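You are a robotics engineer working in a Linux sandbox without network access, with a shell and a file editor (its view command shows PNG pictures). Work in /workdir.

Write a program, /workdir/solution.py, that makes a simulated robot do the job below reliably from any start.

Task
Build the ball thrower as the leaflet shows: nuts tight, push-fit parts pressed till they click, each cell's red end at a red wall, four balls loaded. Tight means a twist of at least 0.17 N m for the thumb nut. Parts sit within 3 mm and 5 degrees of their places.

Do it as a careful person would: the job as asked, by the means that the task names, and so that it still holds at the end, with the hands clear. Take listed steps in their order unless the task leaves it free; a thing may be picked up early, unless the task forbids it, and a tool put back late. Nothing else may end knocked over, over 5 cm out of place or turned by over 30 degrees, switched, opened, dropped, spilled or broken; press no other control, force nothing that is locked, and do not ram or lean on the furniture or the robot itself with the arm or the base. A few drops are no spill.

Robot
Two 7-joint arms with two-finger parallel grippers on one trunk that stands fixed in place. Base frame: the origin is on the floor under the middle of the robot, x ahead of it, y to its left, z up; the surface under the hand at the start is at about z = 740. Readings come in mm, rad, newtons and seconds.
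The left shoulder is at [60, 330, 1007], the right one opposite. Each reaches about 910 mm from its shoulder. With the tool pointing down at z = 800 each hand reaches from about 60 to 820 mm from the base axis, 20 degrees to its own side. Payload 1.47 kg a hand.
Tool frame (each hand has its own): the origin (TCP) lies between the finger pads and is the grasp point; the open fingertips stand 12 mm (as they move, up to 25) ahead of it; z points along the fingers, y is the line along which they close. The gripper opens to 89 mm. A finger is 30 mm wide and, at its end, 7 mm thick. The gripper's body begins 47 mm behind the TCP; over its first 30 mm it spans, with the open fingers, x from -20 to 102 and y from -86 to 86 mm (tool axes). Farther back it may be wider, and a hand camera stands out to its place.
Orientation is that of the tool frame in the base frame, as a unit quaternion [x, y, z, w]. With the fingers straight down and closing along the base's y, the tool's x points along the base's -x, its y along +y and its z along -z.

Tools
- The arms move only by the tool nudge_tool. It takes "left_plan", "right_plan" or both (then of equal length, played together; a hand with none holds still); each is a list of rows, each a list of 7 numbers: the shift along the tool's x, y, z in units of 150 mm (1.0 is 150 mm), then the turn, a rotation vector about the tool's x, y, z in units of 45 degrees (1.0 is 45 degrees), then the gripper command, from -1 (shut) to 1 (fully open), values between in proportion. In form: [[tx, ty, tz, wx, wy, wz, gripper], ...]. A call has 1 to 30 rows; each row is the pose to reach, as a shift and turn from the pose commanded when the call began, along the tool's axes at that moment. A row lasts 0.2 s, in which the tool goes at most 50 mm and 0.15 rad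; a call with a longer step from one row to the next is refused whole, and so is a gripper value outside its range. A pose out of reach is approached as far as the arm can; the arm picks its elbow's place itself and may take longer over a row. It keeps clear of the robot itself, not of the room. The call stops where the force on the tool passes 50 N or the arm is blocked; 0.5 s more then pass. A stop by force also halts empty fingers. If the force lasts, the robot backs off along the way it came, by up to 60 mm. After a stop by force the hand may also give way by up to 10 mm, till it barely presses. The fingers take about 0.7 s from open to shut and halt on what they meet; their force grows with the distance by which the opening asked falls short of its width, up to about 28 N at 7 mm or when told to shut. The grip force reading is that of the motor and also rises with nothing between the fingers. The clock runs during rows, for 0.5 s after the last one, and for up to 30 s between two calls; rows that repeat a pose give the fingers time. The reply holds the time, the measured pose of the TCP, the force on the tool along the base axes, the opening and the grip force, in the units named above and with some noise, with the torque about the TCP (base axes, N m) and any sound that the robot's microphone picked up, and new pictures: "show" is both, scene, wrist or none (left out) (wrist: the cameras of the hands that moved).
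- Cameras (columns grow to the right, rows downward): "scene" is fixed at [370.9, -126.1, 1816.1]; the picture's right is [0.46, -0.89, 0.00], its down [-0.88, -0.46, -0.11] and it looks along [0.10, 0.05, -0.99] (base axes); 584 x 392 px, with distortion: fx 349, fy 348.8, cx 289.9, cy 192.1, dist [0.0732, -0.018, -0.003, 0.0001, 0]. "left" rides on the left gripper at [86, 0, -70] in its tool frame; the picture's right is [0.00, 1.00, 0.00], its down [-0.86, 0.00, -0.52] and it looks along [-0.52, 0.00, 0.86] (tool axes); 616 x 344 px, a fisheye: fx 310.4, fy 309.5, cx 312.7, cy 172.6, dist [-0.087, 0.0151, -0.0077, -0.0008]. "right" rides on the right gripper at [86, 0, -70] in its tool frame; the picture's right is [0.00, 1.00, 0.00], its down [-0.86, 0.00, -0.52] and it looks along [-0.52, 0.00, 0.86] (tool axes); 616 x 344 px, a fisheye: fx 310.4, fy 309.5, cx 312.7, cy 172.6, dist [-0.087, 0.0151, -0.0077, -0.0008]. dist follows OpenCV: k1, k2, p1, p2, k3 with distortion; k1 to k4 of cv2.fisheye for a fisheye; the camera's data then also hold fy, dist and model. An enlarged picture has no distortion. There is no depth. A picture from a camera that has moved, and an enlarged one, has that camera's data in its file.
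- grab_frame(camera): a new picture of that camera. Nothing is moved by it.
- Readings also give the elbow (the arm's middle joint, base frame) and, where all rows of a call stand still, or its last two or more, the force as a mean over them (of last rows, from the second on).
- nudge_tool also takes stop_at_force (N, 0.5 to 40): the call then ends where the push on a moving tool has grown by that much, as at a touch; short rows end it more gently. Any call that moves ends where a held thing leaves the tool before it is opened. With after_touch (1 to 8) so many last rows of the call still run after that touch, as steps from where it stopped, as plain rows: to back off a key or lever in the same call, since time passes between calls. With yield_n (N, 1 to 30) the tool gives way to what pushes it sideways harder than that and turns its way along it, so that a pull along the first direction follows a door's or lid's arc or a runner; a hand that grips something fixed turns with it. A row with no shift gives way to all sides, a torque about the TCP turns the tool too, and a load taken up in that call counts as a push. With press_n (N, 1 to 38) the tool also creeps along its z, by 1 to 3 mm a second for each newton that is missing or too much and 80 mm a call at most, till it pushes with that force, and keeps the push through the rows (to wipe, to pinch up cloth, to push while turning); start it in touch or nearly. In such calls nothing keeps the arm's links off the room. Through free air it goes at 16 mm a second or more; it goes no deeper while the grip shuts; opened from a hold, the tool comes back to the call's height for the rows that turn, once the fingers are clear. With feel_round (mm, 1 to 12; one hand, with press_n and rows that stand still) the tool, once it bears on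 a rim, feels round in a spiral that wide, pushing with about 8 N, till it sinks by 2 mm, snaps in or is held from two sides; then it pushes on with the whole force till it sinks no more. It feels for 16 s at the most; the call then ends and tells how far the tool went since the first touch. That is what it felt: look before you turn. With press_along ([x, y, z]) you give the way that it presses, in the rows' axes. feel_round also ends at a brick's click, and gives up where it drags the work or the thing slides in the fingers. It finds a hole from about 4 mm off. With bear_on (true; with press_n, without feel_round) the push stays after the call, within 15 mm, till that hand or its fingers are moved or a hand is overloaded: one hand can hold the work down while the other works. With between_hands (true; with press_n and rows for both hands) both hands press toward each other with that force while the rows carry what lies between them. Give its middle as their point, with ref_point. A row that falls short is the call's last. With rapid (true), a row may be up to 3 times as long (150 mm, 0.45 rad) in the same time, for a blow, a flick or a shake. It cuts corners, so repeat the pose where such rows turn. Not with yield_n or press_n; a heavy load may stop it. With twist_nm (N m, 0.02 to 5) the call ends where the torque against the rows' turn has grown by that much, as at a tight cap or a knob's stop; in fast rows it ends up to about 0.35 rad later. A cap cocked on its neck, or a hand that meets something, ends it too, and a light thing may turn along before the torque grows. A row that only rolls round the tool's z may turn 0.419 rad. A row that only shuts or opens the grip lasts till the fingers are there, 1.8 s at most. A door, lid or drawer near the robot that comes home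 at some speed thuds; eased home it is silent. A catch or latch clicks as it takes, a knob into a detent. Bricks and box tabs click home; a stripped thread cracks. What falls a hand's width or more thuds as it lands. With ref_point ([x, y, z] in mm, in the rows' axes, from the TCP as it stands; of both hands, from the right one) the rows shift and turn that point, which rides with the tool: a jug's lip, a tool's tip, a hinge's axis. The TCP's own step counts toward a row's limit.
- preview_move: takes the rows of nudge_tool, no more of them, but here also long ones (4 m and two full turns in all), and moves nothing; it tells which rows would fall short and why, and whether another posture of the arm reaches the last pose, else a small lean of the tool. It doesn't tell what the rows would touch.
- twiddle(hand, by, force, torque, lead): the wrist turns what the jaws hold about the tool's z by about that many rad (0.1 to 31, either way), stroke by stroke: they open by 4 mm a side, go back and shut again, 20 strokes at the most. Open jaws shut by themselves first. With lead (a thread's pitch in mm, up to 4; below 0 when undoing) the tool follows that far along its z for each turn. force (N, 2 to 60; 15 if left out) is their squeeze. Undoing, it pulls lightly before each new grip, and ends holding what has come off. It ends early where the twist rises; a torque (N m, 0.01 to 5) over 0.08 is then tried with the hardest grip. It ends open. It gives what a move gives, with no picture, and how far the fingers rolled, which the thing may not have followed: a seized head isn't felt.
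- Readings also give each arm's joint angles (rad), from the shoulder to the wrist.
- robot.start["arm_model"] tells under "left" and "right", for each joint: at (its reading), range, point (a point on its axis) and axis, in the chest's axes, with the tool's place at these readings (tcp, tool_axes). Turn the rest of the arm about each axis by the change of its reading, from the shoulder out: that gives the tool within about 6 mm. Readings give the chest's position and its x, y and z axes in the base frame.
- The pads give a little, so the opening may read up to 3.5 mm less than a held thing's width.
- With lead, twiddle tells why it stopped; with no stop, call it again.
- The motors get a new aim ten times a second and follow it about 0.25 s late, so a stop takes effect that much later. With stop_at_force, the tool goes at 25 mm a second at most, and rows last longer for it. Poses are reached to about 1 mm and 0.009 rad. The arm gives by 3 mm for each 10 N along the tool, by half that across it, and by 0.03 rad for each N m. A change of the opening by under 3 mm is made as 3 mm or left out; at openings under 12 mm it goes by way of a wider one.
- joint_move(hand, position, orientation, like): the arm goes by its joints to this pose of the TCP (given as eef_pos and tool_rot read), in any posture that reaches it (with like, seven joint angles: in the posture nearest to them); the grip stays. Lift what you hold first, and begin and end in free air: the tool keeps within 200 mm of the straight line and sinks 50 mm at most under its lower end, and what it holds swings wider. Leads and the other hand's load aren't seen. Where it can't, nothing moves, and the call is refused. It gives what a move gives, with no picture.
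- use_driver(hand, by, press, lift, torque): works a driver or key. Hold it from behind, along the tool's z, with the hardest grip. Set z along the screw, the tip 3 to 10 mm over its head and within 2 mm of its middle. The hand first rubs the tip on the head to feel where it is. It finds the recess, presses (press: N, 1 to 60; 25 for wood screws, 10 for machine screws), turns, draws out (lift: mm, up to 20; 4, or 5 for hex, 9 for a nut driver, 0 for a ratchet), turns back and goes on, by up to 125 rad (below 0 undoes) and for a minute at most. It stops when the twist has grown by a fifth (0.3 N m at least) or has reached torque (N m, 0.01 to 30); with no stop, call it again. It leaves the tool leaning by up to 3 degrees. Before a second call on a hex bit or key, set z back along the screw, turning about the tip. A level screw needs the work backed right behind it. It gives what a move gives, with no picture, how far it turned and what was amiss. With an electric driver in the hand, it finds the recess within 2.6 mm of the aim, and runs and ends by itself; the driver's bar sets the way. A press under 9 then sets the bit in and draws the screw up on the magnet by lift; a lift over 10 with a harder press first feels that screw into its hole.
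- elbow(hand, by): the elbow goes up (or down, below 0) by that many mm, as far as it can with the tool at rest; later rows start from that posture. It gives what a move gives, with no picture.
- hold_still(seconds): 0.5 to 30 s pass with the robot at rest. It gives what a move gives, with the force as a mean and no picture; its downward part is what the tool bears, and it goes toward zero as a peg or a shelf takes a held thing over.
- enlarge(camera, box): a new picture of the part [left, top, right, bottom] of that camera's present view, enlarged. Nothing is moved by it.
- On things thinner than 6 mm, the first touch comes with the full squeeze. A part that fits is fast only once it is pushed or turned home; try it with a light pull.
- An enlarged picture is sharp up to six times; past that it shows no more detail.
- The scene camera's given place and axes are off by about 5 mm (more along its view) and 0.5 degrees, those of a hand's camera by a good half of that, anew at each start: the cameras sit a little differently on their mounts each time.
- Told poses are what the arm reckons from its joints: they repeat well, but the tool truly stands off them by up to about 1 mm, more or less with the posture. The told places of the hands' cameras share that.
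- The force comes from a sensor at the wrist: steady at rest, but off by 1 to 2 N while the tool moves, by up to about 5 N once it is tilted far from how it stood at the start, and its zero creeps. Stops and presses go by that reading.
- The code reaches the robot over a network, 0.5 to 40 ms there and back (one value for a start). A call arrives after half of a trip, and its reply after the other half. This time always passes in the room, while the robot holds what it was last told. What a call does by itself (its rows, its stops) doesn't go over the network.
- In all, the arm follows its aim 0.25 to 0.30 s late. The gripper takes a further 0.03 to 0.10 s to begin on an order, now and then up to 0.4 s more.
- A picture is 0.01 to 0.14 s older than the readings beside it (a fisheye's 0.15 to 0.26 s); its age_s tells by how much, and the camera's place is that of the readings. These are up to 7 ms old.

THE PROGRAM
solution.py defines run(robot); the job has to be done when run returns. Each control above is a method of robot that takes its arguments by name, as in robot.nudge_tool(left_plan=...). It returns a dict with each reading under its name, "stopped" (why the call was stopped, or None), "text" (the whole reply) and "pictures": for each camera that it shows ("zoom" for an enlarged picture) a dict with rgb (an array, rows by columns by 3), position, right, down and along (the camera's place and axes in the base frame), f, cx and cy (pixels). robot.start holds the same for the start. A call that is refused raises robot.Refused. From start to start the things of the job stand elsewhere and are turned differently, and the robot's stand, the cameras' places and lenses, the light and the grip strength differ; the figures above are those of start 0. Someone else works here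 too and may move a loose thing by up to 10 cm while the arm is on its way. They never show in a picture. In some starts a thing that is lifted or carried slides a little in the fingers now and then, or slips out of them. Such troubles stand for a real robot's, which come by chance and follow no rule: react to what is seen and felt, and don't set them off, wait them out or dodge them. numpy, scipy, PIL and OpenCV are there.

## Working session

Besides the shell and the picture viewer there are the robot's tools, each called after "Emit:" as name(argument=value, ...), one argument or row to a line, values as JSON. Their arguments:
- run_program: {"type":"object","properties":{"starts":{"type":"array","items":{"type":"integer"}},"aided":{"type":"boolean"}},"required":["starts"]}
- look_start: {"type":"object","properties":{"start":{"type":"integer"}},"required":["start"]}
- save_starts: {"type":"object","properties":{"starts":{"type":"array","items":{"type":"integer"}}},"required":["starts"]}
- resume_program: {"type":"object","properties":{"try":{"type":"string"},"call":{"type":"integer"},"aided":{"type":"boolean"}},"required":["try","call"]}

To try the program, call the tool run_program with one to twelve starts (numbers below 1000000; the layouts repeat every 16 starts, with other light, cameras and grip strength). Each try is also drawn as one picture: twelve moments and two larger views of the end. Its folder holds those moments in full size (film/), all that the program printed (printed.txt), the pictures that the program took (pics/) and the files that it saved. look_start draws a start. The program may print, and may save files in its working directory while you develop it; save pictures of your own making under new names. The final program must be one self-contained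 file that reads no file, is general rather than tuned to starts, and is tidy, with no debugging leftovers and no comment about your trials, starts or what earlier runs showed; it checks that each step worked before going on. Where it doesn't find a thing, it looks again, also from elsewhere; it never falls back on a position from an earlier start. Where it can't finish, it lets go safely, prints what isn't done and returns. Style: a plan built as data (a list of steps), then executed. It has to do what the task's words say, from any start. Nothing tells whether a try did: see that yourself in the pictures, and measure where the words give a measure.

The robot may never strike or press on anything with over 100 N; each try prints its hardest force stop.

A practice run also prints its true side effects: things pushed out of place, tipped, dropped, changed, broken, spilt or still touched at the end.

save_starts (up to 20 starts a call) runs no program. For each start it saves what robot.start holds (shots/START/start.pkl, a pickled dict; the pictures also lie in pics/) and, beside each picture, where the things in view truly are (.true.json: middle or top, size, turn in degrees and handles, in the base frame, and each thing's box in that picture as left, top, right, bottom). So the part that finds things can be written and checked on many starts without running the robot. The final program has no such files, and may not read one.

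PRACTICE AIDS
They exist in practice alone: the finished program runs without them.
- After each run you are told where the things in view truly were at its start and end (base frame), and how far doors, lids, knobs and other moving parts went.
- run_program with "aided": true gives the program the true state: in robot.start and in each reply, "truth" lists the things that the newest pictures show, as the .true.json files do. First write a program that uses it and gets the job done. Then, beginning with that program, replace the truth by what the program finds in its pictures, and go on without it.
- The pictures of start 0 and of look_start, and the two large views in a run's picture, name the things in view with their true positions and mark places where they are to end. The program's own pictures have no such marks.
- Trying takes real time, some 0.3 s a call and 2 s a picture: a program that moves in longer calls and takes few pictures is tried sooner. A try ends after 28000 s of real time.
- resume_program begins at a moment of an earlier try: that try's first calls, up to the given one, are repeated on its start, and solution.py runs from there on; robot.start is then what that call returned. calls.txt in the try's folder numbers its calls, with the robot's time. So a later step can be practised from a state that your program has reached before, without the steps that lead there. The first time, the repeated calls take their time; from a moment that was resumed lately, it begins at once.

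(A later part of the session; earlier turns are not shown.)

```bash
cd /workdir; cat src/25_parts.py src/27_kinds.py
```

```text
# ---------------------------------------------------------------- the kit's shapes (mm)
# Each has its origin under its middle. The base's x runs along the clamp plate, its y to the back.

ANY, WOOD, GREY, DARK, WHITE, RED, ORANGE, YELLOW, LIME, TEAL, BLUE, MAT = range(12)
DECK = 18.0     # the top of the base, over the mat
TABLE = 740.0   # the top of the table, over the floor


def base_shape():
    s = Shape(2.5).box(-119.3, 119.3, -84.5, 84.5, 3, DECK, WOOD, "t")
    for side in (-1, 1):
        cup = (side * 47.5, -50)
        s.lathe([(16, DECK), (16, 29.2)], GREY, cup, bore=12.6).circle(13.7, 29.2, cup).circle(12.6, DECK, cup)
        s.lathe([(2.9, DECK), (2.9, 63.9), (2, 65.1)], ANY, (side * 96, -50), rims=(2,))
    s.pocket(-18.45, 18.45, -12.45, 24.45, DECK, 26.55, 3.2, GREY).rectangle(-15.25, 15.25, -9.25, 21.25, DECK)
    s.pocket(-14.25, 14.25, 52.5, 70.55, DECK, 51.5, 2.5, GREY).rectangle(-12.7, 12.7, 54, 69, 51.5)
    s.box(57.3, 98.7, 48.2, 54.2, DECK, 23.85, DARK).box(54.85, 101.15, 21.8, 27.8, DECK, 23.85, DARK)
    for y in (16, 56):
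        s.box(-114, -42, y - 12, y + 12, DECK, 19.55, DARK, "tb")
        s.box(-114.1, -111.2, y - 9, y + 9, 19.55, 36.8, DARK, "ts").box(-44.7, -41.9, y - 9, y + 9, 19.55, 36.8, RED, "ts")
        for x, (a, b) in itertools.product((-102, -54), ((-12, -9.6), (9.6, 12))):
            s.box(x - 3, x + 3, y + a, y + b, 19.55, 30.8, DARK, "ts")
    return s.done()


def motor_shape():
    s = Shape(1.5).lathe([(12.1, 0), (12.1, 4.8)], DARK).lathe([(12.1, 4.8), (12.1, 30.3), (11.3, 31)], ANY, rims=(1, 2))
    s.lathe([(5.5, 31), (5.5, 49.6), (4.2, 50.8)], YELLOW, rims=(0, 1))
    return s.lathe([(4, 50.8), (4, 65.8), (2.8, 67)], YELLOW, rims=(1, 2)).done()


def spacer_shape():
    return Shape(1.2).lathe([(7.5, 0), (7.5, 31.2)], DARK, bore=3.3).circle(4.55, 31.2).circle(4.55, 0).done()


def plate_shape():
    s = Shape(2.5).box(-109, 109, -21, 21, 0.3, 4.7, WHITE)
    for side, z in itertools.product((-1, 1), (0.3, 4.7)):
        s.circle(6.8, z, (side * 47.5, 0)).circle(3.8, z, (side * 96, 0))
    return s.done()


def nut_shape():
    s = Shape(1.2).lathe([(7.5, 0), (7.5, 4.7)], ANY, bore=3.2, rims=(0,))
    return s.lathe([(12.5, 4.7), (12.5, 14.75)], RED, bore=3.2).circle(3.3, 14.75).done()


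def wheel_shape():
    s = Shape(2).lathe([(25.8, 0), (28, 2.7), (28, 18.9), (25.8, 21.6)], DARK, bore=20.8, rims=(1, 2, 3))
    s.lathe([(20.8, 0), (20.8, 21.6)], YELLOW, bore=4.2)
    return s.circle(19.35, 21.6).circle(8, 21.8).circle(5.45, 21.8).done()


def cell_shape():
    """Its z runs along it, from its middle to the red end."""
    s = Shape(1.5).lathe([(8.6, -32.1), (9.15, -31.55), (9.15, 21)], TEAL, rims=(0, 2)).circle(5.05, -32.3)
    return s.lathe([(9.15, 21), (9.15, 31.55), (8.6, 32.1)], RED, rims=(1,)).done()


def pegs_shape():
    """The pegs that keep a cell from rolling on the mat; x runs along the cell."""
    s = Shape()
    for x, y in itertools.product((-22, 22), (-10, 10)):
        s.box(x - 3, x + 3, y - 3, y + 3, 0, 5.5, DARK, "")
    return s.done()


def board_shape():
    s = Shape(1.5).box(-23, 23, -15, 15, 8.2, 9.6, RED)
    s.box(-19.1, 19.1, 11.8, 14.5, 0, 8.2, DARK, "sb").box(-21.55, 21.55, -14.5, -11.8, 0, 8.2, DARK, "sb")
    s.box(-22, -8, -14, 14, 9.6, 21.6, DARK).box(3.55, 16.45, -6.45, 6.45, 9.6, 17.6, ANY)
    return s.lathe([(3, 17.6), (3, 29.4), (2, 30.4)], ANY, (10, 0), rims=(1, 2)).done()


def knob_shape():
    return Shape(1.2).lathe([(9.55, 0), (9.55, 15.9), (8.4, 17)], WHITE).circle(3.3, 0).done()


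def servo_shape():
    s = Shape(1.2).box(-11.5, 11.5, -6, 6, 0, 22, BLUE)
    s.box(-16, -11.5, -6, 6, 16, 17.8, BLUE).box(11.5, 16, -6, 6, 16, 17.8, BLUE)
    s.lathe([(5.8, 22), (5.8, 26.2)], BLUE, (-5.5, 0)).lathe([(3.5, 26.2), (3.5, 30.7)], WHITE, (-5.5, 0))
    return s.box(-2.5, 18.5, -2.5, 2.5, 29.2, 30.6, WHITE, "t").done()


def feeder_shape():
    s = Shape(2.5).box(-15, 15, -15, 15, 0, 36.5, ORANGE, "sb").box(-25, 25, -28, 24.8, 36.5, 39, ORANGE)
    s.box(-25, -21.6, -18, 24.8, 39, 83.4, ORANGE, "ts").box(21.6, 25, -18, 24.8, 39, 83.4, ORANGE, "ts")
    s.box(-21.6, 21.6, 21.8, 24.8, 39, 50.2, ORANGE, "t").box(-21.6, 21.6, 21.8, 24.8, 64, 83.4, ORANGE, "tb")
    s.lathe([(26.95, 83.4), (26.95, 89.4)], ORANGE, bore=21.3, rims=(0,))
    return s.lathe([(26.95, 89.4), (26.95, 99.4)], ORANGE, bore=23.9, rims=(1,)).circle(25.4, 99.4).circle(23.9, 89.4).done()


def tube_shape():
    s = Shape(2.5).lathe([(23.55, 0), (23.55, 99.5)], ANY, bore=21.3, rims=(0,), clear=True)
    return s.lathe([(24.4, 99.5), (28.95, 119.5)], BLUE, bore=21.3).circle(21.1, 99.5).circle(26.65, 119.5).done()


def ball_shape():
    """Its origin is its middle."""
    return Shape(2).sphere(20, LIME).done()


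def finger_reach(opening):
    """How far the fingertips stand ahead of the TCP at that opening."""
    return np.sqrt(55 ** 2 - (opening / 2 - 8.9) ** 2) - 30


@functools.lru_cache(maxsize=None)
def hand_shape(opening, whole=True):
    """The gripper in the tool frame: its fingers, and if whole also the links, the body and the camera."""
    s, tip, half = Shape(3 if whole else 1.2), finger_reach(opening), opening / 2
    knee = 86 - 0.36 * (89 - opening)
    for side in (-1, 1):
        def piece(width, y0, y1, z0, z1):
            s.box(-width, width, *sorted((side * y0, side * y1)), z0, z1, DARK, "")

        piece(15.6, half + 0.1, half + 6.5, tip - 37, tip - 0.6)
        piece(8, half + 6.5, half + 13.5, tip - 37, tip - 8)
        piece(13, half + 3, half + 18, tip - 60, tip - 37)
        if whole:
            piece(10, half + 18, half + 27, tip - 70, tip - 47)
            piece(10, half + 27, half + 37, tip - 75, tip - 55)
            piece(8, 40, knee, tip - 90, tip - 62)
        s.line((-15, side * half, tip - 33), (-15, side * half, tip - 3))
        s.line((-13, side * half, tip - 0.6), (13, side * half, tip - 0.6))
        for y in (1.85, 6.6):
            s.line((16.45, side * (half + y), tip - 35), (16.45, side * (half + y), tip - 4))
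        s.line((15.3, side * (half + 2), tip - 0.45), (15.3, side * (half + 6.4), tip - 0.45))
    if whole:
        s.step = 6
        s.box(-21, 31, -51, 51, -80, -45, WHITE, "").box(-55, 38, -51, 51, -160, -78, WHITE, "")
        s.box(73, 111, -16, 16, -100, -61, DARK, "").box(38, 80, -7, 7, -125, -88, DARK, "")
    return s.done()


@dataclass(frozen=True)
class Grip:
    """The pads close on the point along one of the part's axes, width apart; their tips pass it by one of depths."""
    width: float
    point: tuple
    depths: tuple
    axis: str = "y"


@dataclass(eq=False)
class Kind:
    """A kind of part. Its first grip is the one to fit it with; the others serve to shift it or stand it up."""
    name: str
    shape: Shape
    colour: int
    usual: float               # the share of its edges that a good picture bears out
    grips: tuple = ()
    period: float = 0          # the turn about its z after which it looks the same; 0 if it is round
    reversible: bool = False   # whether it looks the same upside down

    @property
    def upright(self):
        """How it is turned in the thrower, against the base."""
        return turn(Y, 90) if self is CELL else np.eye(3)

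    @property
    def coloured(self):
        """The middle of the skin that has its main colour."""
        return self.shape.points[self.shape.colours == self.colour].mean(0)

    def tilt(self, R):
        """How far that turn tips it from how it is in the thrower (degrees)."""
        tilt = abs(angle_between(R[2], Z) - angle_between(self.upright[2], Z))
        return 0.0 if self is BALL else min(tilt, 180 - tilt) if self.reversible else tilt

    def likenesses(self, pose):
        """The poses in which it looks as it does at this one; of a round part, those in which its y is about level."""
        spins = np.arange(0, 360, self.period or 15)
        if not self.period and abs(pose.R[2, 2]) < 0.99:
            spins = spins + np.degrees(np.arctan2(pose.R[2, 1], pose.R[2, 0]))
        poses = [pose * Pose(R=turn(Z, spin)) for spin in spins]
        poses = [each for each in poses if self.period or abs(each.R[2, 1]) < 0.25]
        return poses + [each * self.reversal for each in poses if self.reversible]

    @property
    def reversal(self):
        return Pose(2 * self.shape.middle * Z, turn(X, 180))

    def nearest(self, pose, other):
        """Of the poses in which it looks as it does at pose, the one nearest to the other."""
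        if self.reversible and pose.R[:, 2] @ other.R[:, 2] < 0:
            pose = pose * self.reversal
        R = pose.R.T @ other.R
        spin = np.degrees(np.arctan2(R[1, 0] - R[0, 1], R[0, 0] + R[1, 1]))
        return pose * Pose(R=R if self is BALL else turn(Z, spin - wrap(spin, self.period) if self.period else spin))


PEGS = pegs_shape()
BASE = Kind("base", base_shape(), WOOD, 0.52, period=360)
PLATE = Kind("clamp plate", plate_shape(), WHITE, 0.7,
             (Grip(42, (0, 0, 2.5), (7, 4, 1.2)), Grip(42, (25, 0, 2.5), (4, 1.2)), Grip(42, (60, 0, 2.5), (4, 1.2))), 180, True)
FEEDER = Kind("feeder", feeder_shape(), ORANGE, 0.6,
              (Grip(54, (0, 0, 91), (10, 6)), Grip(54, (0, 0, 91), (10, 6), "x"), Grip(50, (0, 3, 60), (10, 0), "x"),
               Grip(30, (0, 0, 18), (10, 3)), Grip(30, (0, 0, 18), (10, 3), "x")), 360)
TUBE = Kind("tube", tube_shape(), BLUE, 0.68,
            (Grip(58, (0, 0, 117.5), (14, 10, 6)), Grip(47, (0, 0, 75), (10, 6)), Grip(47, (0, 0, 50), (10, 6)),
             Grip(47, (0, 0, 25), (10, 6))))
WHEEL = Kind("flywheel", wheel_shape(), YELLOW, 0.5,
             (Grip(56, (0, 0, 10.8), (7.5, 4, 1, -3)), Grip(21.6, (0, 0, 10.8), (-6, -14), "z")), reversible=True)
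BALL = Kind("ball", ball_shape(), LIME, 0.7, (Grip(40, (0, 0, 0), (8, 5)),))
CELL = Kind("cell", cell_shape(), TEAL, 0.7,
            (Grip(18.3, (0, 0, 0), (6, 3, 1.5)), Grip(18.3, (0, 0, 15), (6, 3)), Grip(18.3, (0, 0, -15), (6, 3)),
             Grip(18.3, (0, 0, 30), (6, 3)), Grip(18.3, (0, 0, -30), (6, 3)), Grip(64.2, (0, 0, 0), (5, 1), "z")))
BOARD = Kind("control board", board_shape(), RED, 0.5, (Grip(30, (0, 0, 9), (2,)), Grip(46, (0, 0, 9), (6, 3), "x"),
                                                        Grip(30, (0, 0, 9), (6, -4))), 360)
MOTOR = Kind("motor", motor_shape(), YELLOW, 0.52,
             (Grip(24, (0, 0, 22), (8, 5, 2)), Grip(24, (0, 0, 10), (5, 2)), Grip(11, (0, 0, 44), (6, 3)),
              Grip(67, (0, 0, 33.5), (6, 3), "z")))
SERVO = Kind("servo", servo_shape(), BLUE, 0.55,
             (Grip(12, (-2, 0, 21), (3.5, 1)), Grip(12, (0, 0, 13), (5, 1, -3)), Grip(32, (0, 0, 17), (5, 1, -3), "x"),
              Grip(23, (0, 0, 6), (2, -2), "x"), Grip(30.7, (-5.5, 0, 15.3), (4, 1), "z")), 360)
NUT = Kind("thumb nut", nut_shape(), RED, 0.65,
           (Grip(25, (0, 0, 9.7), (6, 3, 1, -1)), Grip(14.75, (0, 0, 7.4), (5, 0), "z")))
KNOB = Kind("knob", knob_shape(), WHITE, 0.5,
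            (Grip(19.1, (0, 0, 11), (6, 3, 0)), Grip(19.1, (0, 0, 7), (3, 0, -2)), Grip(17, (0, 0, 8.5), (5, 1), "z")))
SPACER = Kind("spacer", spacer_shape(), DARK, 0.66,
              (Grip(15, (0, 0, 22), (10, 5, 2)), Grip(15, (0, 0, 15.6), (5, 2)), Grip(15, (0, 0, 29), (5, 2)),
               Grip(31.2, (0, 0, 15.6), (5, 1), "z")), reversible=True)
KINDS = (BASE, PLATE, FEEDER, TUBE, WHEEL, BALL, CELL, BOARD, MOTOR, SERVO, NUT, KNOB, SPACER)  # the largest first


# ---------------------------------------------------------------- the leaflet

@dataclass(eq=False)
class Step:
    """One part to fit, and its place on the base."""
    name: str
    kind: Kind
    place: tuple
    finish: str          # how it gets home: it rests, is screwed, is pushed in the grip, is pressed by the fingertips, or drops
    entry: float = 0     # how far over its place it first meets its seat
    inside: float = 15   # below this height it has found its way in
    top: tuple = ()      # where fingertips can press on it: x and z from its place, and how far apart they are
    fall: float = 0      # how far over its place it is let go

    @property
    def seat(self):
        return Pose(self.place, self.kind.upright)

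    @property
    def handover(self):
        return self.seat.raised(self.fall)


TIGHT = 0.28   # N m, with some to spare over what the thumb nuts need

PLAN = [
    Step("left motor", MOTOR, (-47.5, -50, DECK), "rest", 12, 3),
    Step("right motor", MOTOR, (47.5, -50, DECK), "rest", 12, 3),
    Step("left spacer", SPACER, (-96, -50, DECK), "rest", 47, 3),
    Step("right spacer", SPACER, (96, -50, DECK), "rest", 47, 3),
    Step("clamp plate", PLATE, (0, -50, 49), "rest", 36, 2.5),
    Step("left thumb nut", NUT, (-96, -50, 54), "screw", 11, 8.3),
    Step("right thumb nut", NUT, (96, -50, 54), "screw", 11, 8.3),
    Step("left flywheel", WHEEL, (-47.5, -50, 67), "push", 18, 8, (0, 21.6, 36)),
    Step("right flywheel", WHEEL, (47.5, -50, 67), "push", 18, 8, (0, 21.6, 36)),
    Step("front cell", CELL, (-78, 16, 29), "push", 17, 7.5, (0, 9.2, 0)),
    Step("back cell", CELL, (-78, 56, 29), "push", 17, 7.5, (0, 9.2, 0)),
    Step("control board", BOARD, (78, 38, DECK), "push", 6, 3.5, (10, 30.4, 0)),
    Step("knob", KNOB, (88, 38, 36.5), "push", 12, 6, (0, 17, 0)),
    Step("servo", SERVO, (0, 61.5, 44.8), "push", 7.5, 4, (-2, 30.7, 0)),
    Step("feeder", FEEDER, (0, 6, DECK), "press", 9, 5, (0, 99.4, 43)),
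    Step("tube", TUBE, (0, 6, 107.9), "press", 10, 6, (0, 119.5, 46)),
    Step("first ball", BALL, (0, 6, 77), "drop", fall=162),
    Step("second ball", BALL, (0, 6, 117), "drop", fall=122),
    Step("third ball", BALL, (0, 6, 157), "drop", fall=82),
    Step("fourth ball", BALL, (0, 6, 197), "drop", fall=42),
]
```

```bash
cd /workdir; cat src/30_view.py src/32_fit.py
```

```text
# ---------------------------------------------------------------- pictures

# Each colour against the mat's: the logs of red / green, of blue / green and of the brightness, with their spreads.
TINTS = {WOOD: ((0.45, -0.02, 0.55), (0.12, 0.1, 0.35)), GREY: ((0.31, 0.24, -0.15), (0.13, 0.11, 0.4)),
         DARK: ((0.25, 0.19, -0.95), (0.2, 0.13, 0.4)), WHITE: ((0.25, 0.22, 0.8), (0.11, 0.09, 0.35)),
         RED: ((1.1, 0.2, 0.3), (0.3, 0.15, 0.5)), ORANGE: ((0.93, -0.6, 0.4), (0.2, 0.22, 0.5)),
         YELLOW: ((0.38, -0.75, 0.3), (0.15, 0.3, 0.5)), LIME: ((-0.07, -0.5, 0.5), (0.13, 0.17, 0.4)),
         TEAL: ((-0.52, 0.27, 0.3), (0.2, 0.13, 0.45)), BLUE: ((-0.05, 0.85, 0.2), (0.28, 0.25, 0.55)),
         MAT: ((0.0, 0.0, -0.1), (0.07, 0.06, 0.35))}


class View:
    """One picture and its camera; told is where the robot says that the camera was, mount corrects that."""

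    def __init__(self, picture, mount=Pose(), mat=(-0.24, -0.2, 4.5)):
        self.rgb = np.ascontiguousarray(picture["rgb"])
        axes = np.stack([picture[k] for k in ("right", "down", "along")], 1)
        self.told = Pose(picture["position"], Rotation.from_matrix(axes).as_matrix())
        self.camera = self.told * mount
        self.focal = np.array([picture["f"], picture.get("fy", picture["f"])], float)
        self.centre = np.array([picture["cx"], picture["cy"]], float)
        self.model, self.dist = picture.get("model"), picture.get("dist")
        self.size = np.array(self.rgb.shape[1::-1])
        self.smooth = {}
        logs = np.log(self.blurred(0.7 if self.model else 1.5) + 8)
        self.tones = np.dstack([logs[..., 0] - logs[..., 1], logs[..., 2] - logs[..., 1], logs.max(-1)])
        self.mat, some = np.array(mat), self.tones[::4, ::4].reshape(-1, 3)
        for _ in range(4):
            green = np.linalg.norm(some[:, :2] - self.mat[:2], axis=1) < 0.13
            if green.mean() > 0.02:
                self.mat = np.median(some[green], 0)

    def gains(self):
        """For each colour and pixel, from -1 to 1: whether the pixel has that colour rather than another."""
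        tones = np.moveaxis(self.tones - np.float32(self.mat), -1, 0).copy()
        likely = np.zeros((MAT + 1, *tones.shape[1:]), np.float32)
        for colour, (means, spreads) in TINTS.items():
            likely[colour] = np.exp(-0.5 * sum(((tone - mean) / spread) ** 2 for tone, mean, spread in zip(tones, means, spreads)))
        rivals = likely.sum(0) - likely + 0.012
        for colour, kin in ((GREY, DARK), (DARK, GREY), (YELLOW, ORANGE), (ORANGE, YELLOW), (WHITE, GREY)):
            rivals[colour] -= 0.9 * likely[kin]
        gains = (likely - rivals) / (likely + rivals)
        gains[ANY] = -0.3 * gains[MAT]
        return gains

    def sample(self, maps, points, layer=0, outside=0):
        """The maps' values where these points appear."""
        pixels = self.project(points)
        u, v = np.moveaxis(np.clip(pixels + 0.5, 0, self.size - 1).astype(int), -1, 0)
        return np.where(self.within(pixels, 0), maps.reshape(-1, *self.size[::-1])[layer, v, u], outside)

    def edge_gaps(self):
        """For each of twelve directions and each pixel, the distance to the nearest edge that faces that way."""
        across, downward = (cv2.Sobel(np.log(self.blurred(1.5) + 25), -1, *axis) for axis in ((1, 0), (0, 1)))
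        edge = cv2.Canny(np.int16(1000 * across), np.int16(1000 * downward), 150, 300, L2gradient=True) > 0
        twice = np.arctan2(2 * dot(across, downward), dot(across, across) - dot(downward, downward))
        return np.array([cv2.distanceTransform(np.uint8(~edge | (np.cos(twice - k * np.pi / 6) < 0.85)), cv2.DIST_L2, 3)
                         for k in range(12)])

    def off_edges(self, points, tangents):
        """How far (px) these points appear from edges that run along their tangents."""
        along = self.project(points + tangents) - self.project(points)
        facing = np.round(np.arctan2(along[..., 0], -along[..., 1]) * 12 / np.pi).astype(int) % 12
        return self.sample(self.edge_gaps, points, facing, 100)

    def project(self, points, camera=None):
        camera = camera or self.camera
        q = (points - camera.p) @ camera.R
        if self.model == "fisheye":
            r = np.hypot(q[..., 0], q[..., 1]) + 1e-9
            t = np.arctan2(r, q[..., 2])
            bent = t * np.polyval([*self.dist[::-1], 1], np.minimum(t, 1.15) ** 2)
            flat = q[..., :2] * (np.where(t < 1.15, bent, 50) / r)[..., None]
        else:
            flat = q[..., :2] / np.maximum(q[..., 2:], 1e-3)
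            if self.model:
                flat = flat * np.polyval([self.dist[1], self.dist[0], 1], np.minimum((flat ** 2).sum(-1), 1.5))[..., None]
        return flat * self.focal + self.centre

    def within(self, pixels, margin=3):
        return ((pixels > margin) & (pixels < self.size - 1 - margin)).all(-1)

    def scale(self, point):
        """Pixels for a millimetre at that point."""
        return self.focal[0] / np.linalg.norm(point - self.camera.p)

    def blurred(self, sigma):
        sigma = max(0.7, round(sigma * 2) / 2)
        if sigma not in self.smooth:
            self.smooth[sigma] = cv2.GaussianBlur(self.rgb.astype(np.float32), (0, 0), sigma)
        return self.smooth[sigma]

    def steps(self, pixels, normals, reach, sigma):
        """Offsets along the normals (px), and how sharply the colour changes there."""
        pitch = max(0.5, sigma / 2)
        offsets = np.arange(-np.ceil(reach / pitch) - 2, np.ceil(reach / pitch) + 3) * pitch
        profile = 0
        for aside in (-1.5 * sigma, 0, 1.5 * sigma):
            at = (pixels + aside * normals[:, ::-1] * [1, -1])[:, None] + offsets[:, None] * normals[:, None]
            profile = profile + cv2.remap(self.blurred(sigma), at.astype(np.float32), None, cv2.INTER_LINEAR,
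                                          borderMode=cv2.BORDER_REPLICATE)
        change = (profile[:, 2:] - profile[:, :-2]) / (profile.mean(1, keepdims=True) + 75)
        return offsets[1:-1], np.linalg.norm(change, axis=-1) * max(sigma, 1) / (2 * pitch)


def edge_points(view, shape, pose, others, most=700):
    """The shape's edge points that the view can see (in the shape's frame), with their tangents."""
    points, tangents, seen = shape.outline(pose.inverse()(view.camera.p))
    index = np.flatnonzero(seen & view.within(view.project(pose(points)), 6))
    index = index[::len(index) // (2 * most) + 1]
    index = index[~hidden(pose(points[index]), view.camera.p, [(shape, pose), *others])]
    return points[index], tangents[index]


def edges_across(view, pixels, normals, scale, reach, keep):
    """The sharpest edges within reach along each normal: their offsets (mm) and how plain they are (0 to 1)."""
    offsets, sharp = view.steps(pixels, normals, reach * scale, float(np.clip(0.2 * scale, 0.7, 2.0)))
    a, b, c = sharp[:, :-2], sharp[:, 1:-1], sharp[:, 2:]
    height = np.where((b >= a) & (b > c), b, 0)
    place = offsets[1:-1] + np.clip(0.5 * (a - c) / (a - 2 * b + c - 1e-9), -0.5, 0.5) * (offsets[1] - offsets[0])
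    best = np.argsort(-height, 1)[:, :keep]
    height = np.take_along_axis(height, best, 1)
    plain = 0.7 * np.clip((height - 0.012) / 0.03, 0, 1) + 0.3 * np.clip((height - 0.04) / 0.1, 0, 1)
    return np.take_along_axis(place, best, 1) / scale, plain


def best_state(slopes, places, plain, state, reach):
    """Searches for the state (in units of the spread) that lays the most model edges on picture edges."""
    chance = np.random.default_rng(0)
    grid = np.arange(-reach - 1, reach + 1.01, 0.08)
    rows, tried = np.arange(len(slopes)), state[None]
    for blur, stride, children in ((0.9, 0.5 * reach, 1500), (0.8, 0.8, 40), (0.6, 0.6, 40), (0.45, 0.4, 40),
                                   (0.3, 0.25, 40), (0.25, 0.15, 40)):
        table = (plain[..., None] * np.exp(-0.5 * ((grid - places[..., None]) / blur) ** 2)).max(1)
        table[:, [0, -1]] = 0
        shape = np.linalg.cholesky(np.linalg.inv(np.eye(6) + 2 * slopes.T @ slopes / (len(slopes) * stride ** 2)))
        steps = chance.standard_normal((children, len(tried), 6)) @ shape.T
        tried = np.vstack([tried, (tried + steps).reshape(-1, 6)])
        index = np.clip(((tried - state) @ slopes.T - grid[0]) / 0.08 + 0.5, 0, len(grid) - 1).astype(int)
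        merit = table[rows, index].mean(1) - 0.006 * (tried ** 2).sum(1)
        tried = tried[np.argsort(-merit)[:16]]
    return tried[0]


def fit(view, shape, guess, spread, others=(), reach=4.0, axes=np.eye(3), start=None):
    """Fits a shape's edges to a picture. spread: the guess's likely error along (mm) and about (degrees) the axes.

    Returns the pose and the share of the edges that the picture bears out.
    """
    spread = np.r_[spread[:3], np.radians(spread[3:])]
    both, about = np.kron(np.eye(2), axes), guess(shape.middle)
    state, weights = np.zeros(6), np.zeros(1)
    if start is not None:
        state = both.T @ np.r_[start(shape.middle) - about, Rotation.from_matrix(start.R @ guess.R.T).as_rotvec()] / spread

    def posed(state):
        return guess.changed(both @ (state * spread), about)

    for wide in (reach, 0, 0) if reach < 2.5 else (reach, 1.5, 0, 0):
        pose = posed(state)
        points, tangents = edge_points(view, shape, pose, others, 250 if wide else 700)
        if len(points) < 12:
            return pose, 0.0
        pixels, scale = view.project(pose(points)), view.scale(pose(points).mean(0))
        normals = unit(view.project(pose(points + 0.1 * tangents)) - pixels)[:, ::-1] * [1, -1]
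        slopes = np.stack([((view.project(posed(state + nudge)(points)) - pixels) * normals).sum(1)
                           for nudge in 0.01 * np.eye(6)], 1) / (0.01 * scale)
        places, plain = edges_across(view, pixels, normals, scale, wide + 1, 6 if wide else 3)
        if wide:
            state = best_state(slopes, places, plain, state, wide)
            continue
        first, blur = state, max(0.17, 0.6 / scale)
        for _ in range(5):
            misses = places - (slopes @ (state - first))[:, None]
            merit = plain / (1 + (misses / blur) ** 2) ** 2
            weights, misses = merit.max(1), misses[np.arange(len(misses)), merit.argmax(1)]
            trust = weights / (0.25 * blur) ** 2 * min(1.0, 40 / (weights.sum() + 1e-9))
            state = state + np.linalg.solve(slopes.T @ (slopes * trust[:, None]) + np.eye(6),
                                            slopes.T @ (trust * misses) - state)
    return posed(state), float(weights.mean())
```

```bash
cd /workdir; cat src/34_find.py src/40_arm.py
```

```text
# ---------------------------------------------------------------- finding parts by their colours

def resting(shape, R, at, level):
    """The shape turned by R, with its middle over the point at and its lowest point on the level."""
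    lowest = (shape.points @ R[2]).min()
    return Pose([*(at[:2] - (R @ shape.middle)[:2]), level - lowest], R)


@functools.lru_cache(maxsize=None)
def rests(kind):
    """The turns in which a part can lie on a flat top, the one that it has in the thrower first."""
    points = kind.shape.points - kind.shape.points.mean(0)
    chance, found = np.random.default_rng(0), [kind.upright]
    for up in (Z, -Z, X, -X, Y, -Y) if kind.period else (Z, -Z, X):
        for stride in np.repeat((0.1, 0.05, 0.02, 0.005), 3):
            tried = unit(np.vstack([up, up + stride * chance.standard_normal((30, 3)) * (1, bool(kind.period), 1)]))
            up = tried[np.argmax((points @ tried.T).min(0))]
        if all(angle_between(up, R[2]) > 25 for R in found) and kind is not BALL:
            found.append(Rotation.align_vectors([Z], [up])[0].as_matrix())
    return found


def laid_flat(kind, pose, eye, level):
    """The pose in which it would lie flat on the level and look nearly the same from the eye, or None."""
    if kind is BALL:
        pose = Pose(pose.p)
    for up in (R[2] for R in rests(kind)):
        if not kind.period:
            up = np.r_[unit(pose.R[2, :2]) * np.hypot(*up[:2]), up[2]]
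        if angle_between(up, pose.R[2]) < 15:
            R, middle = Rotation.align_vectors([Z], [pose.R @ up])[0].as_matrix() @ pose.R, pose(kind.shape.middle)
            height = resting(kind.shape, R, middle, level)(kind.shape.middle)[2]
            return resting(kind.shape, R, eye + (middle - eye) * (height - eye[2]) / (middle[2] - eye[2]), level)
    return None


def unexplained(view, solids):
    """The view's gain for every colour, less what the known solids account for."""
    gains, known = view.gains, np.zeros(view.size[::-1], bool)
    for shape, pose in solids:
        points = pose(shape.points)
        pixels = view.project(points)
        inside = view.within(pixels, -10)
        if inside.any():
            reach = (shape.step + 1.5) * view.scale(points[inside].mean(0)) + 1
            for colour in set(shape.colours[inside]):
                dots = np.ones(known.shape, np.uint8)
                dots[tuple(np.clip(pixels[inside & (shape.colours == colour)], 0, view.size - 1).astype(int).T[::-1])] = 0
                known |= (cv2.distanceTransform(dots, cv2.DIST_L2, 3) < reach) & (gains[colour] > -0.5)
    return np.where(known, np.minimum(gains, 0), gains)


def colour_spots(view, gains, kind, grid, count):
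    """Those points of the grid at which the part's main colour shows most, the best first."""
    if not len(grid):
        return []
    area = (kind.shape.colours == kind.colour).sum() * kind.shape.step ** 2
    radius = np.sqrt(area / 4 / np.pi)
    blur = 0.45 * radius * view.scale(grid[np.argmin(np.linalg.norm(grid - view.camera.p, axis=1))])
    merit = view.sample(cv2.GaussianBlur(np.maximum(gains[kind.colour], 0), (0, 0), blur), grid)
    merit *= view.sample(gains[kind.colour], grid) > 0
    spots = []
    while len(spots) < count and merit.max() > 0.12:
        spots.append(grid[merit.argmax()])
        merit[np.linalg.norm(grid - spots[-1], axis=1) < max(1.5 * radius, kind.shape.radius)] = 0
    return spots


def spread_over(items, count):
    return items[np.linspace(0, len(items) - 1, count).astype(int)]


@functools.lru_cache(maxsize=None)
def aspects(kind):
    """Directions all round a part, and what shows from each, reckoned from the middle of its main colour.

    That is: its area, bits of its skin with their colours, and bits of its edges with their tangents.
    """
    shape, middle, k = kind.shape, kind.coloured, np.arange(300) + 0.5
    up, round_about = 1 - 2 * k / len(k), k * np.pi * (3 - 5 ** 0.5)
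    ways = np.stack([np.sqrt(1 - up ** 2) * np.cos(round_about), np.sqrt(1 - up ** 2) * np.sin(round_about), up], 1)
    skin, cell, far, found = shape.points - middle, max(1.4 * shape.step, shape.radius / 35), 190 + shape.radius, []
    ways = ways[up > 0.3] if kind is BASE else ways
    for way in ways:
        order, across, eye = np.argsort(-skin @ way), unit(np.cross(way, [0.6, 0.8, 0.0])), middle + far * way
        flat = skin[order] @ np.transpose([across, np.cross(way, across)]) / (1 - skin[order] @ way / far)[:, None]
        nearest = order[np.unique(np.round(flat / cell) @ (1000, 1), return_index=True)[1]]
        points, tangents, real = shape.outline(eye)
        edges = spread_over(np.flatnonzero(real), 250)
        edges = spread_over(edges[~shape.hides(points[edges], eye)], 80)
        some = spread_over(nearest, 700 if kind is BASE else 200)
        found.append((len(nearest) * cell ** 2, skin[some], shape.colours[some], points[edges] - middle, tangents[edges]))
    return ways, *map(np.array, zip(*found))


def evolve(view, gains, kind, poses, rounds, loose):
    """Breeds poses of the middle of a part's main colour toward those that explain the picture best.

    rounds: for each, the stride, the children of each pose, and how many are kept. Unless the part is loose,
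    they only slide and spin. Returns the part's distinct poses, the best first, each with how well its colours show.
    """
    ways, areas, skins, colours, edges, tangents = aspects(kind)
    eye, chance, radius = view.camera.p, np.random.default_rng(0), min(kind.shape.radius, 80)
    R, p, most = poses.R[:, None], poses.p[:, None], None
    for stride, children, keep in rounds:
        dice = stride * chance.standard_normal((len(R), children, 7)) * (np.arange(children) > 0)[:, None]
        twist = dice[..., :3] * ((0.17, 0.17, 0.17) if loose else (0, 0, 0.3))
        R = Rotation.from_rotvec(twist.reshape(-1, 3)).as_matrix().reshape(*twist.shape, 3) @ R
        p = p + ((0.05 * radius + 1.5) * dice[..., 3:6] + 12 * dice[..., 6:] * unit(p - eye) if loose
                 else 0.3 * radius * dice[..., 3:6] * (1, 1, 0))
        way, axes = (np.einsum("abij,abi->abj", R, eye - p) @ ways.T).argmax(-1), np.swapaxes(R, -1, -2)
        gain = view.sample(gains, p[:, :, None] + skins[way] @ axes, colours[way]).mean(-1)
        merit = gain * areas[way] / dot(p - eye, p - eye)
        most = most or max(merit.max(), 1e-9)
        if loose:
            points = p[:, :, None] + edges[way] @ axes
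            off = view.off_edges(points, tangents[way] @ axes) / (view.scale(p[0, 0]) * radius * (0.015 + 0.04 * stride))
            merit += 3 * most * np.exp(-0.5 * off ** 2).mean(-1)
        kept = np.argsort(-merit.max(1))[:keep]
        kept = kept, merit.argmax(1)[kept]
        R, p, shares = R[kept][:, None], p[kept][:, None], (gain / np.where(colours == ANY, 0.15, 1).mean(1)[way])[kept]
    found = []
    for share, R, p in zip(shares, R[:, 0], p[:, 0]):
        pose = Pose(p - R @ kind.coloured, R)
        if all(np.any(np.greater(kind.nearest(other, pose).gap(pose), (5, 15))) for _, other in found):
            found.append((share, pose))
    return found


def on_sight(view, spot, R, anchors, heights):
    """Poses turned by R whose origins are at these heights, and whose anchors appear where the spot does."""
    eye, anchors = view.camera.p, (R @ anchors[..., None])[..., 0]
    return Pose(eye + np.outer((heights + anchors[:, 2] - eye[2]) / (spot - eye)[2], spot - eye) - anchors, R)


def flat_poses(view, gains, kind, spot, turns, levels):
    """Poses that explain the colours round a spot, for a part that lies in one of these turns on one of the levels."""
    lying = Pose.stack([resting(kind.shape, turn(Z, yaw) @ R, spot, level) for R in turns for level in levels
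                        for yaw in range(0, 360 if kind.period or abs(R[2, 2]) < 0.9 else 1, 15)]) * Pose(kind.coloured)
    chance, anchors = np.random.default_rng(0), kind.shape.points[kind.shape.colours == kind.colour] - kind.coloured
    lying = lying[np.arange(max(150, 25 * len(lying.p))) % len(lying.p)]
    poses = on_sight(view, spot, lying.R, chance.choice(anchors, len(lying.p)), lying.p[:, 2])
    rounds = ((0, 1, 15 * len(turns) + 15), (0.7, 30, 30), (0.5, 30, 20), (0.3, 30, 15), (0.2, 30, 12), (0.1, 30, 12), (0.05, 30, 12))
    return evolve(view, gains, kind, poses, rounds, False)


def loose_poses(view, gains, kind, spot, low, high, count=4000):
    """Poses that explain the colours and edges round a spot, for a part that leans any way between two heights."""
    chance = np.random.default_rng(0)
    anchors = 0.3 * min(kind.shape.radius, 40) * chance.standard_normal((count, 3)) * chance.random((count, 1))
    poses = on_sight(view, spot, Rotation.random(count, 0).as_matrix(), anchors, chance.uniform(low, high, count))
    rounds = ((1, 1, 600), (1, 10, 300), (0.8, 10, 150), (0.7, 15, 80), (0.5, 20, 50), (0.4, 30, 30), (0.3, 30, 20),
              (0.2, 30, 15), (0.1, 30, 15), (0.1, 30, 15))
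    return evolve(view, gains, kind, poses, rounds, True)


def agreement(view, shape, pose, others):
    """The share of the shape's skin in view that has its colour there, and the share of it that is in view."""
    some = np.flatnonzero(shape.colours != ANY)
    some = some[::len(some) // 1200 + 1]
    points = pose(shape.points[some])
    weight = np.maximum((shape.normals[some] @ pose.R.T * unit(view.camera.p - points)).sum(1) - 0.15, 0)
    weight[weight > 0] *= ~hidden(points[weight > 0], view.camera.p, [(shape, pose)])
    whole = weight.sum() + 1e-9
    weight *= view.within(view.project(points))
    weight[weight > 0] *= ~hidden(points[weight > 0], view.camera.p, others)
    gains = view.sample(view.gains, points, shape.colours[some])
    return float(weight @ (gains + 1) / 2 / (weight.sum() + 1e-9)), float(weight.sum() / whole)


def greenness(view, middle, others):
    """How green the picture is where a ball with that middle would show, be it through the tube's haze."""
    points = middle + BALL.shape.points[BALL.shape.normals @ unit(view.camera.p - middle) > 0.7]
    points = points[view.within(view.project(points)) & ~hidden(points, view.camera.p, others)]
    return -float(np.median(view.sample(view.tones[..., :2].sum(-1), points))) if len(points) else np.nan


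# ---------------------------------------------------------------- the arms

FULL_OPENING = 88.8
CAMERA = Pose((86, 0, -70), turn(Y, -31.13) @ turn(Z, 90))


class Trouble(Exception):
    """Something did not go as planned; it may be tried again."""


class DeadEnd(Exception):
    """The job cannot be finished."""


def down(yaw=0.0, pitch=0.0):
    """The tool pointing down: at yaw 0 its camera is on the robot's side; a pitch below 0 leans the fingers away."""
    return turn(Z, yaw) @ np.diag([-1.0, 1.0, -1.0]) @ turn(Y, pitch)


def lean_and_yaw(R):
    """Splits a tool's orientation into its lean from straight down (a rotation vector) and its yaw."""
    lean = unit(np.cross(-Z, R[:, 2])) * np.radians(angle_between(-Z, R[:, 2]))
    upright = Rotation.from_rotvec(-lean).as_matrix() @ R
    return lean, float(np.degrees(np.arctan2(-upright[1, 0], -upright[0, 0])))


class Arm:
    """One arm with its gripper and camera. aim is the pose that it was last told to keep."""

    def __init__(self, robot, side, readings):
        self.robot, self.side, self.readings = robot, side, readings
        self.sign = 1 if side == "left" else -1
        self.model = {key: np.array(value) for key, value in readings["arm_model"][side].items()}
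        self.chest = Pose(readings["chest position"], np.transpose(readings["chest axes"]))
        self.shoulder = self.chest(self.model["point"][0])
        self.aim, self.opening = self.pose, min(self.width, FULL_OPENING)
        self.mount, self.calibrated, self.lens = Pose(), False, View(readings["pictures"][side])
        self.green = self.lens.mat
        self.clicked = False
        self.level = None   # the mat's height as this arm has felt it

    @property
    def pose(self):
        return Pose(self.readings[self.side + "_eef_pos"],
                    Rotation.from_quat(self.readings[self.side + "_tool_rot"]).as_matrix())

    @property
    def width(self):
        return self.readings[self.side + "_grip_width"]

    @property
    def angles(self):
        return self.readings[self.side + "_joint angles"]

    @property
    def twist(self):
        """The torque about the tool's z."""
        return float(self.readings[self.side + "_moment"] @ self.pose.R[:, 2])

    def call(self, name, **arguments):
        try:
            reply = getattr(self.robot, name)(**arguments)
        except self.robot.Refused as refusal:
            raise Trouble(f"the {self.side} arm refused: {refusal}") from None
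        self.readings.update(reply)
        for line in reply["text"].splitlines():
            if line.startswith("heard") and ("snap" in line or "pop" in line):
                self.clicked = line.rfind("snap") > line.rfind("pop")
        return reply

    def holds(self, width):
        return 0.7 * width < self.width < width + 3

    def rest(self, aside):
        """Where the hand waits; aside: when the other one needs the room on its side."""
        return Pose(self.shoulder + ([190, 70 * self.sign, 0] if aside else [300, -30 * (self.sign > 0), 0]), down(45 * self.sign))

    def posture(self, tool):
        """At poses of the tool: the distance from shoulder to wrist, the wrist's bend and its wind (0 to 360)."""
        along = tool.R[..., 2]
        heel = forearm = tool.p - 247 * along - self.shoulder
        for _ in range(3):
            out = unit(forearm - along * dot(forearm, along)[..., None])
            wrist = heel - 76 * out
            stretch = np.linalg.norm(wrist, axis=-1, keepdims=True)
            dip = np.arccos(np.minimum(1, (351.2 ** 2 + stretch ** 2 - 297.6 ** 2) / (2 * 351.2 * stretch))) + 0.22
            forearm = np.cos(dip) * wrist + np.sin(dip) * stretch * unit(wrist * wrist[..., 2:] - Z * stretch ** 2)
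        wind = np.degrees(np.arctan2(dot(out, tool.R[..., 1]), -dot(out, tool.R[..., 0])))
        return stretch[..., 0], angle_between(forearm, along), (-self.sign * wind) % 360

    def strain(self, tool):
        """How awkward these poses are for the arm; infinite where they are out of reach."""
        stretch, bend, wind = self.posture(tool)
        possible = (230 < stretch) & (stretch < 636) & (14 < bend) & (bend < 165) & (8 < wind) & (wind < 345)
        off_other = np.linalg.norm((tool.p - 200 * tool.R[..., 2] - self.rest(True).p * (1, -1, 1))[..., :2], axis=-1)
        near_limits = np.maximum([(stretch - 620) / 10, (25 - bend) / 10, (35 - wind) / 8, (300 - off_other) / 20], 0).sum(0)
        return np.where(possible & (off_other > 230), stretch / 300 + abs(wind - 70) / 150 + near_limits, np.inf)

    def upright_angles(self, tool):
        """The joint angles that reach that pose with the elbow straight above the line from shoulder to wrist."""
        way, goal = tool.p - self.shoulder, self.chest.inverse() * tool
        angles = np.array([-self.sign * np.arctan2(way[1], way[0]), 0.3, 0, 1.7, 0, 1.2,
                           np.radians(self.posture(tool)[2]) - np.pi])
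        for _ in range(25):
            link, points, axes = Pose(), [], []
            for point, axis, angle in zip(self.model["point"], self.model["axis"], angles - self.model["at"]):
                points.append(link(point))
                axes.append(link.R @ axis)
                link = link * Pose().changed(np.r_[0, 0, 0, axis * angle], point)
            tcp = link * Pose(self.model["tcp"], self.model["tool_axes"].T)
            miss = np.r_[(goal.p - tcp.p) / 300, Rotation.from_matrix(goal.R @ tcp.R.T).as_rotvec()]
            slopes = np.hstack([np.cross(axes, tcp.p - points) / 300, axes]).T * [1, 1, 0, 1, 1, 1, 1]
            angles += np.clip(slopes.T @ np.linalg.solve(slopes @ slopes.T + 0.003 * np.eye(6), miss), -0.3, 0.3)
        return angles

    def swing(self, goal):
        """Goes by the joints, which also sets the elbow upright again."""
        self.call("joint_move", hand=self.side, position=goal.p.tolist(), like=self.upright_angles(goal).tolist(),
                  orientation=Rotation.from_matrix(goal.R).as_quat().tolist())
        self.aim = self.pose

    def play(self, poses, **options):
        """One call of nudge_tool through these poses."""
        back, grip = self.aim.inverse(), float(np.clip(2 * self.opening / FULL_OPENING - 1, -1, 1))
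        rows = [[*(back(pose.p) / 150), *(Rotation.from_matrix(back.R @ pose.R).as_rotvec() * 4 / np.pi), grip]
                for pose in poses]
        reply = self.call("nudge_tool", **{self.side + "_plan": np.array(rows).tolist()}, **options)
        off, askew = poses[-1].gap(self.pose)
        if reply["stopped"] or "press_n" in options or off > 6 or askew > 3:
            self.aim = self.pose
        else:
            self.aim = poses[-1].blend(self.pose, 0.4)
        return reply

    def move(self, *corners, pace=45.0, rest=0, **options):
        """Straight lines through the corners, pace mm a row; rest: rows to stand still at the end."""
        ahead = [*corners, *corners[-1:] * rest]
        while ahead:
            poses = []
            for last, corner in zip([self.aim, *ahead], ahead):
                far, angle = last.gap(corner)
                count = int(0.999 * max(far / pace, angle / 8)) + 1
                poses += [last.blend(corner, (k + 1) / count) for k in range(count)]
            count = next((k for k, pose in enumerate(poses[:30]) if self.aim.gap(pose)[1] > 165), 30)
            reply = self.play(poses[:count], **options)
            ahead = [] if reply["stopped"] else poses[count:]
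        return reply

    def go(self, *corners, **options):
        """A move through free air, which has to arrive."""
        reply = self.move(*corners, **options)
        off, askew = corners[-1].gap(self.pose)
        if reply["stopped"] or off > 6 or askew > 3:
            raise Trouble(f"the {self.side} hand did not arrive ({reply['stopped'] or 'out of reach'})")

    def creep(self, *corners, pace=3.0, force=4.0):
        """A slow move, reckoned from where the tool truly is, that ends at a touch. Tells whether there was one."""
        self.aim = self.pose
        return bool(self.move(*corners, pace=pace, stop_at_force=force)["stopped"])

    def press(self, force, feel=0):
        """Pushes straight down; the tool gives way sideways, or else feels round that far for a way in."""
        way = {"feel_round": feel} if feel else {"yield_n": 1.5}
        self.play([self.aim] * 7, press_n=force, press_along=(self.aim.R.T @ -Z).tolist(), **way)

    def sweep(self, start, goal):
        """Corners from one pose to another that turn the wrist the way round that stays within its range."""
        (lean0, yaw0), (lean1, yaw1) = lean_and_yaw(start.R), lean_and_yaw(goal.R)
        wound = np.degrees(self.angles[6]) + 180
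        change = self.sign * (self.posture(goal)[2] - wound)
        change += wrap(yaw1 - yaw0 - change)
        count = int(abs(change) / 60) + 1
        return [Pose(start.p + share * (goal.p - start.p),
                     Rotation.from_rotvec(lean0 + share * (lean1 - lean0)).as_matrix() @ down(yaw0 + share * change))
                for share in np.arange(1, count + 1) / count]

    def roll_room(self):
        """How far (rad) the wrist can still roll backward and forward."""
        wound = -self.sign * self.angles[6]
        return -2.8 - wound, 2.8 - wound

    def roll(self, angle, sink=0.0, pace=0.41, **options):
        """Rolls the tool about its z (rad) while it sinks along it."""
        count = int(abs(angle) / pace) + 1
        shares = np.arange(1, count + 1) / count
        return self.play([self.aim * Pose(share * sink * Z, turn(Z, np.degrees(share * angle))) for share in shares],
                         **options)

    def grip(self, opening):
        self.opening = opening
        aim = self.aim
        self.play([aim])
        self.aim = aim

    @property
    def fingers(self):
        return hand_shape(round(self.width), False), self.pose

    def calibrate(self, view):
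        """Finds the open fingers in a picture, which tells where the camera truly sits."""
        view.camera = view.told
        tool = view.told * CAMERA.inverse()
        seen, support = fit(view, hand_shape(FULL_OPENING, False), tool, (3, 3, 3, 0.3, 0.3, 0.3), reach=9, axes=tool.R)
        if support > 0.4:
            self.mount, self.calibrated = Pose((tool.p - seen.p) @ view.told.R), True
        view.camera = view.told * self.mount

    def look(self):
        view = View(self.call("grab_frame", camera=self.side)["pictures"][self.side], self.mount, self.green)
        self.green = view.mat
        return view

    def look_at(self, points):
        """An enlarged picture that holds these points."""
        pixels = self.lens.project(points, self.pose * CAMERA * self.mount)
        pixels = np.clip(pixels, 0, self.lens.size)
        size = np.clip(np.ptp(pixels, axis=0), 90, 300)
        low = np.clip((pixels.min(0) + pixels.max(0) - size) / 2, 0, self.lens.size - size)
        reply = self.call("enlarge", camera=self.side, box=[int(edge) for edge in (*low, *(low + size))])
        return View(reply["pictures"]["zoom"], self.mount, self.green)
```

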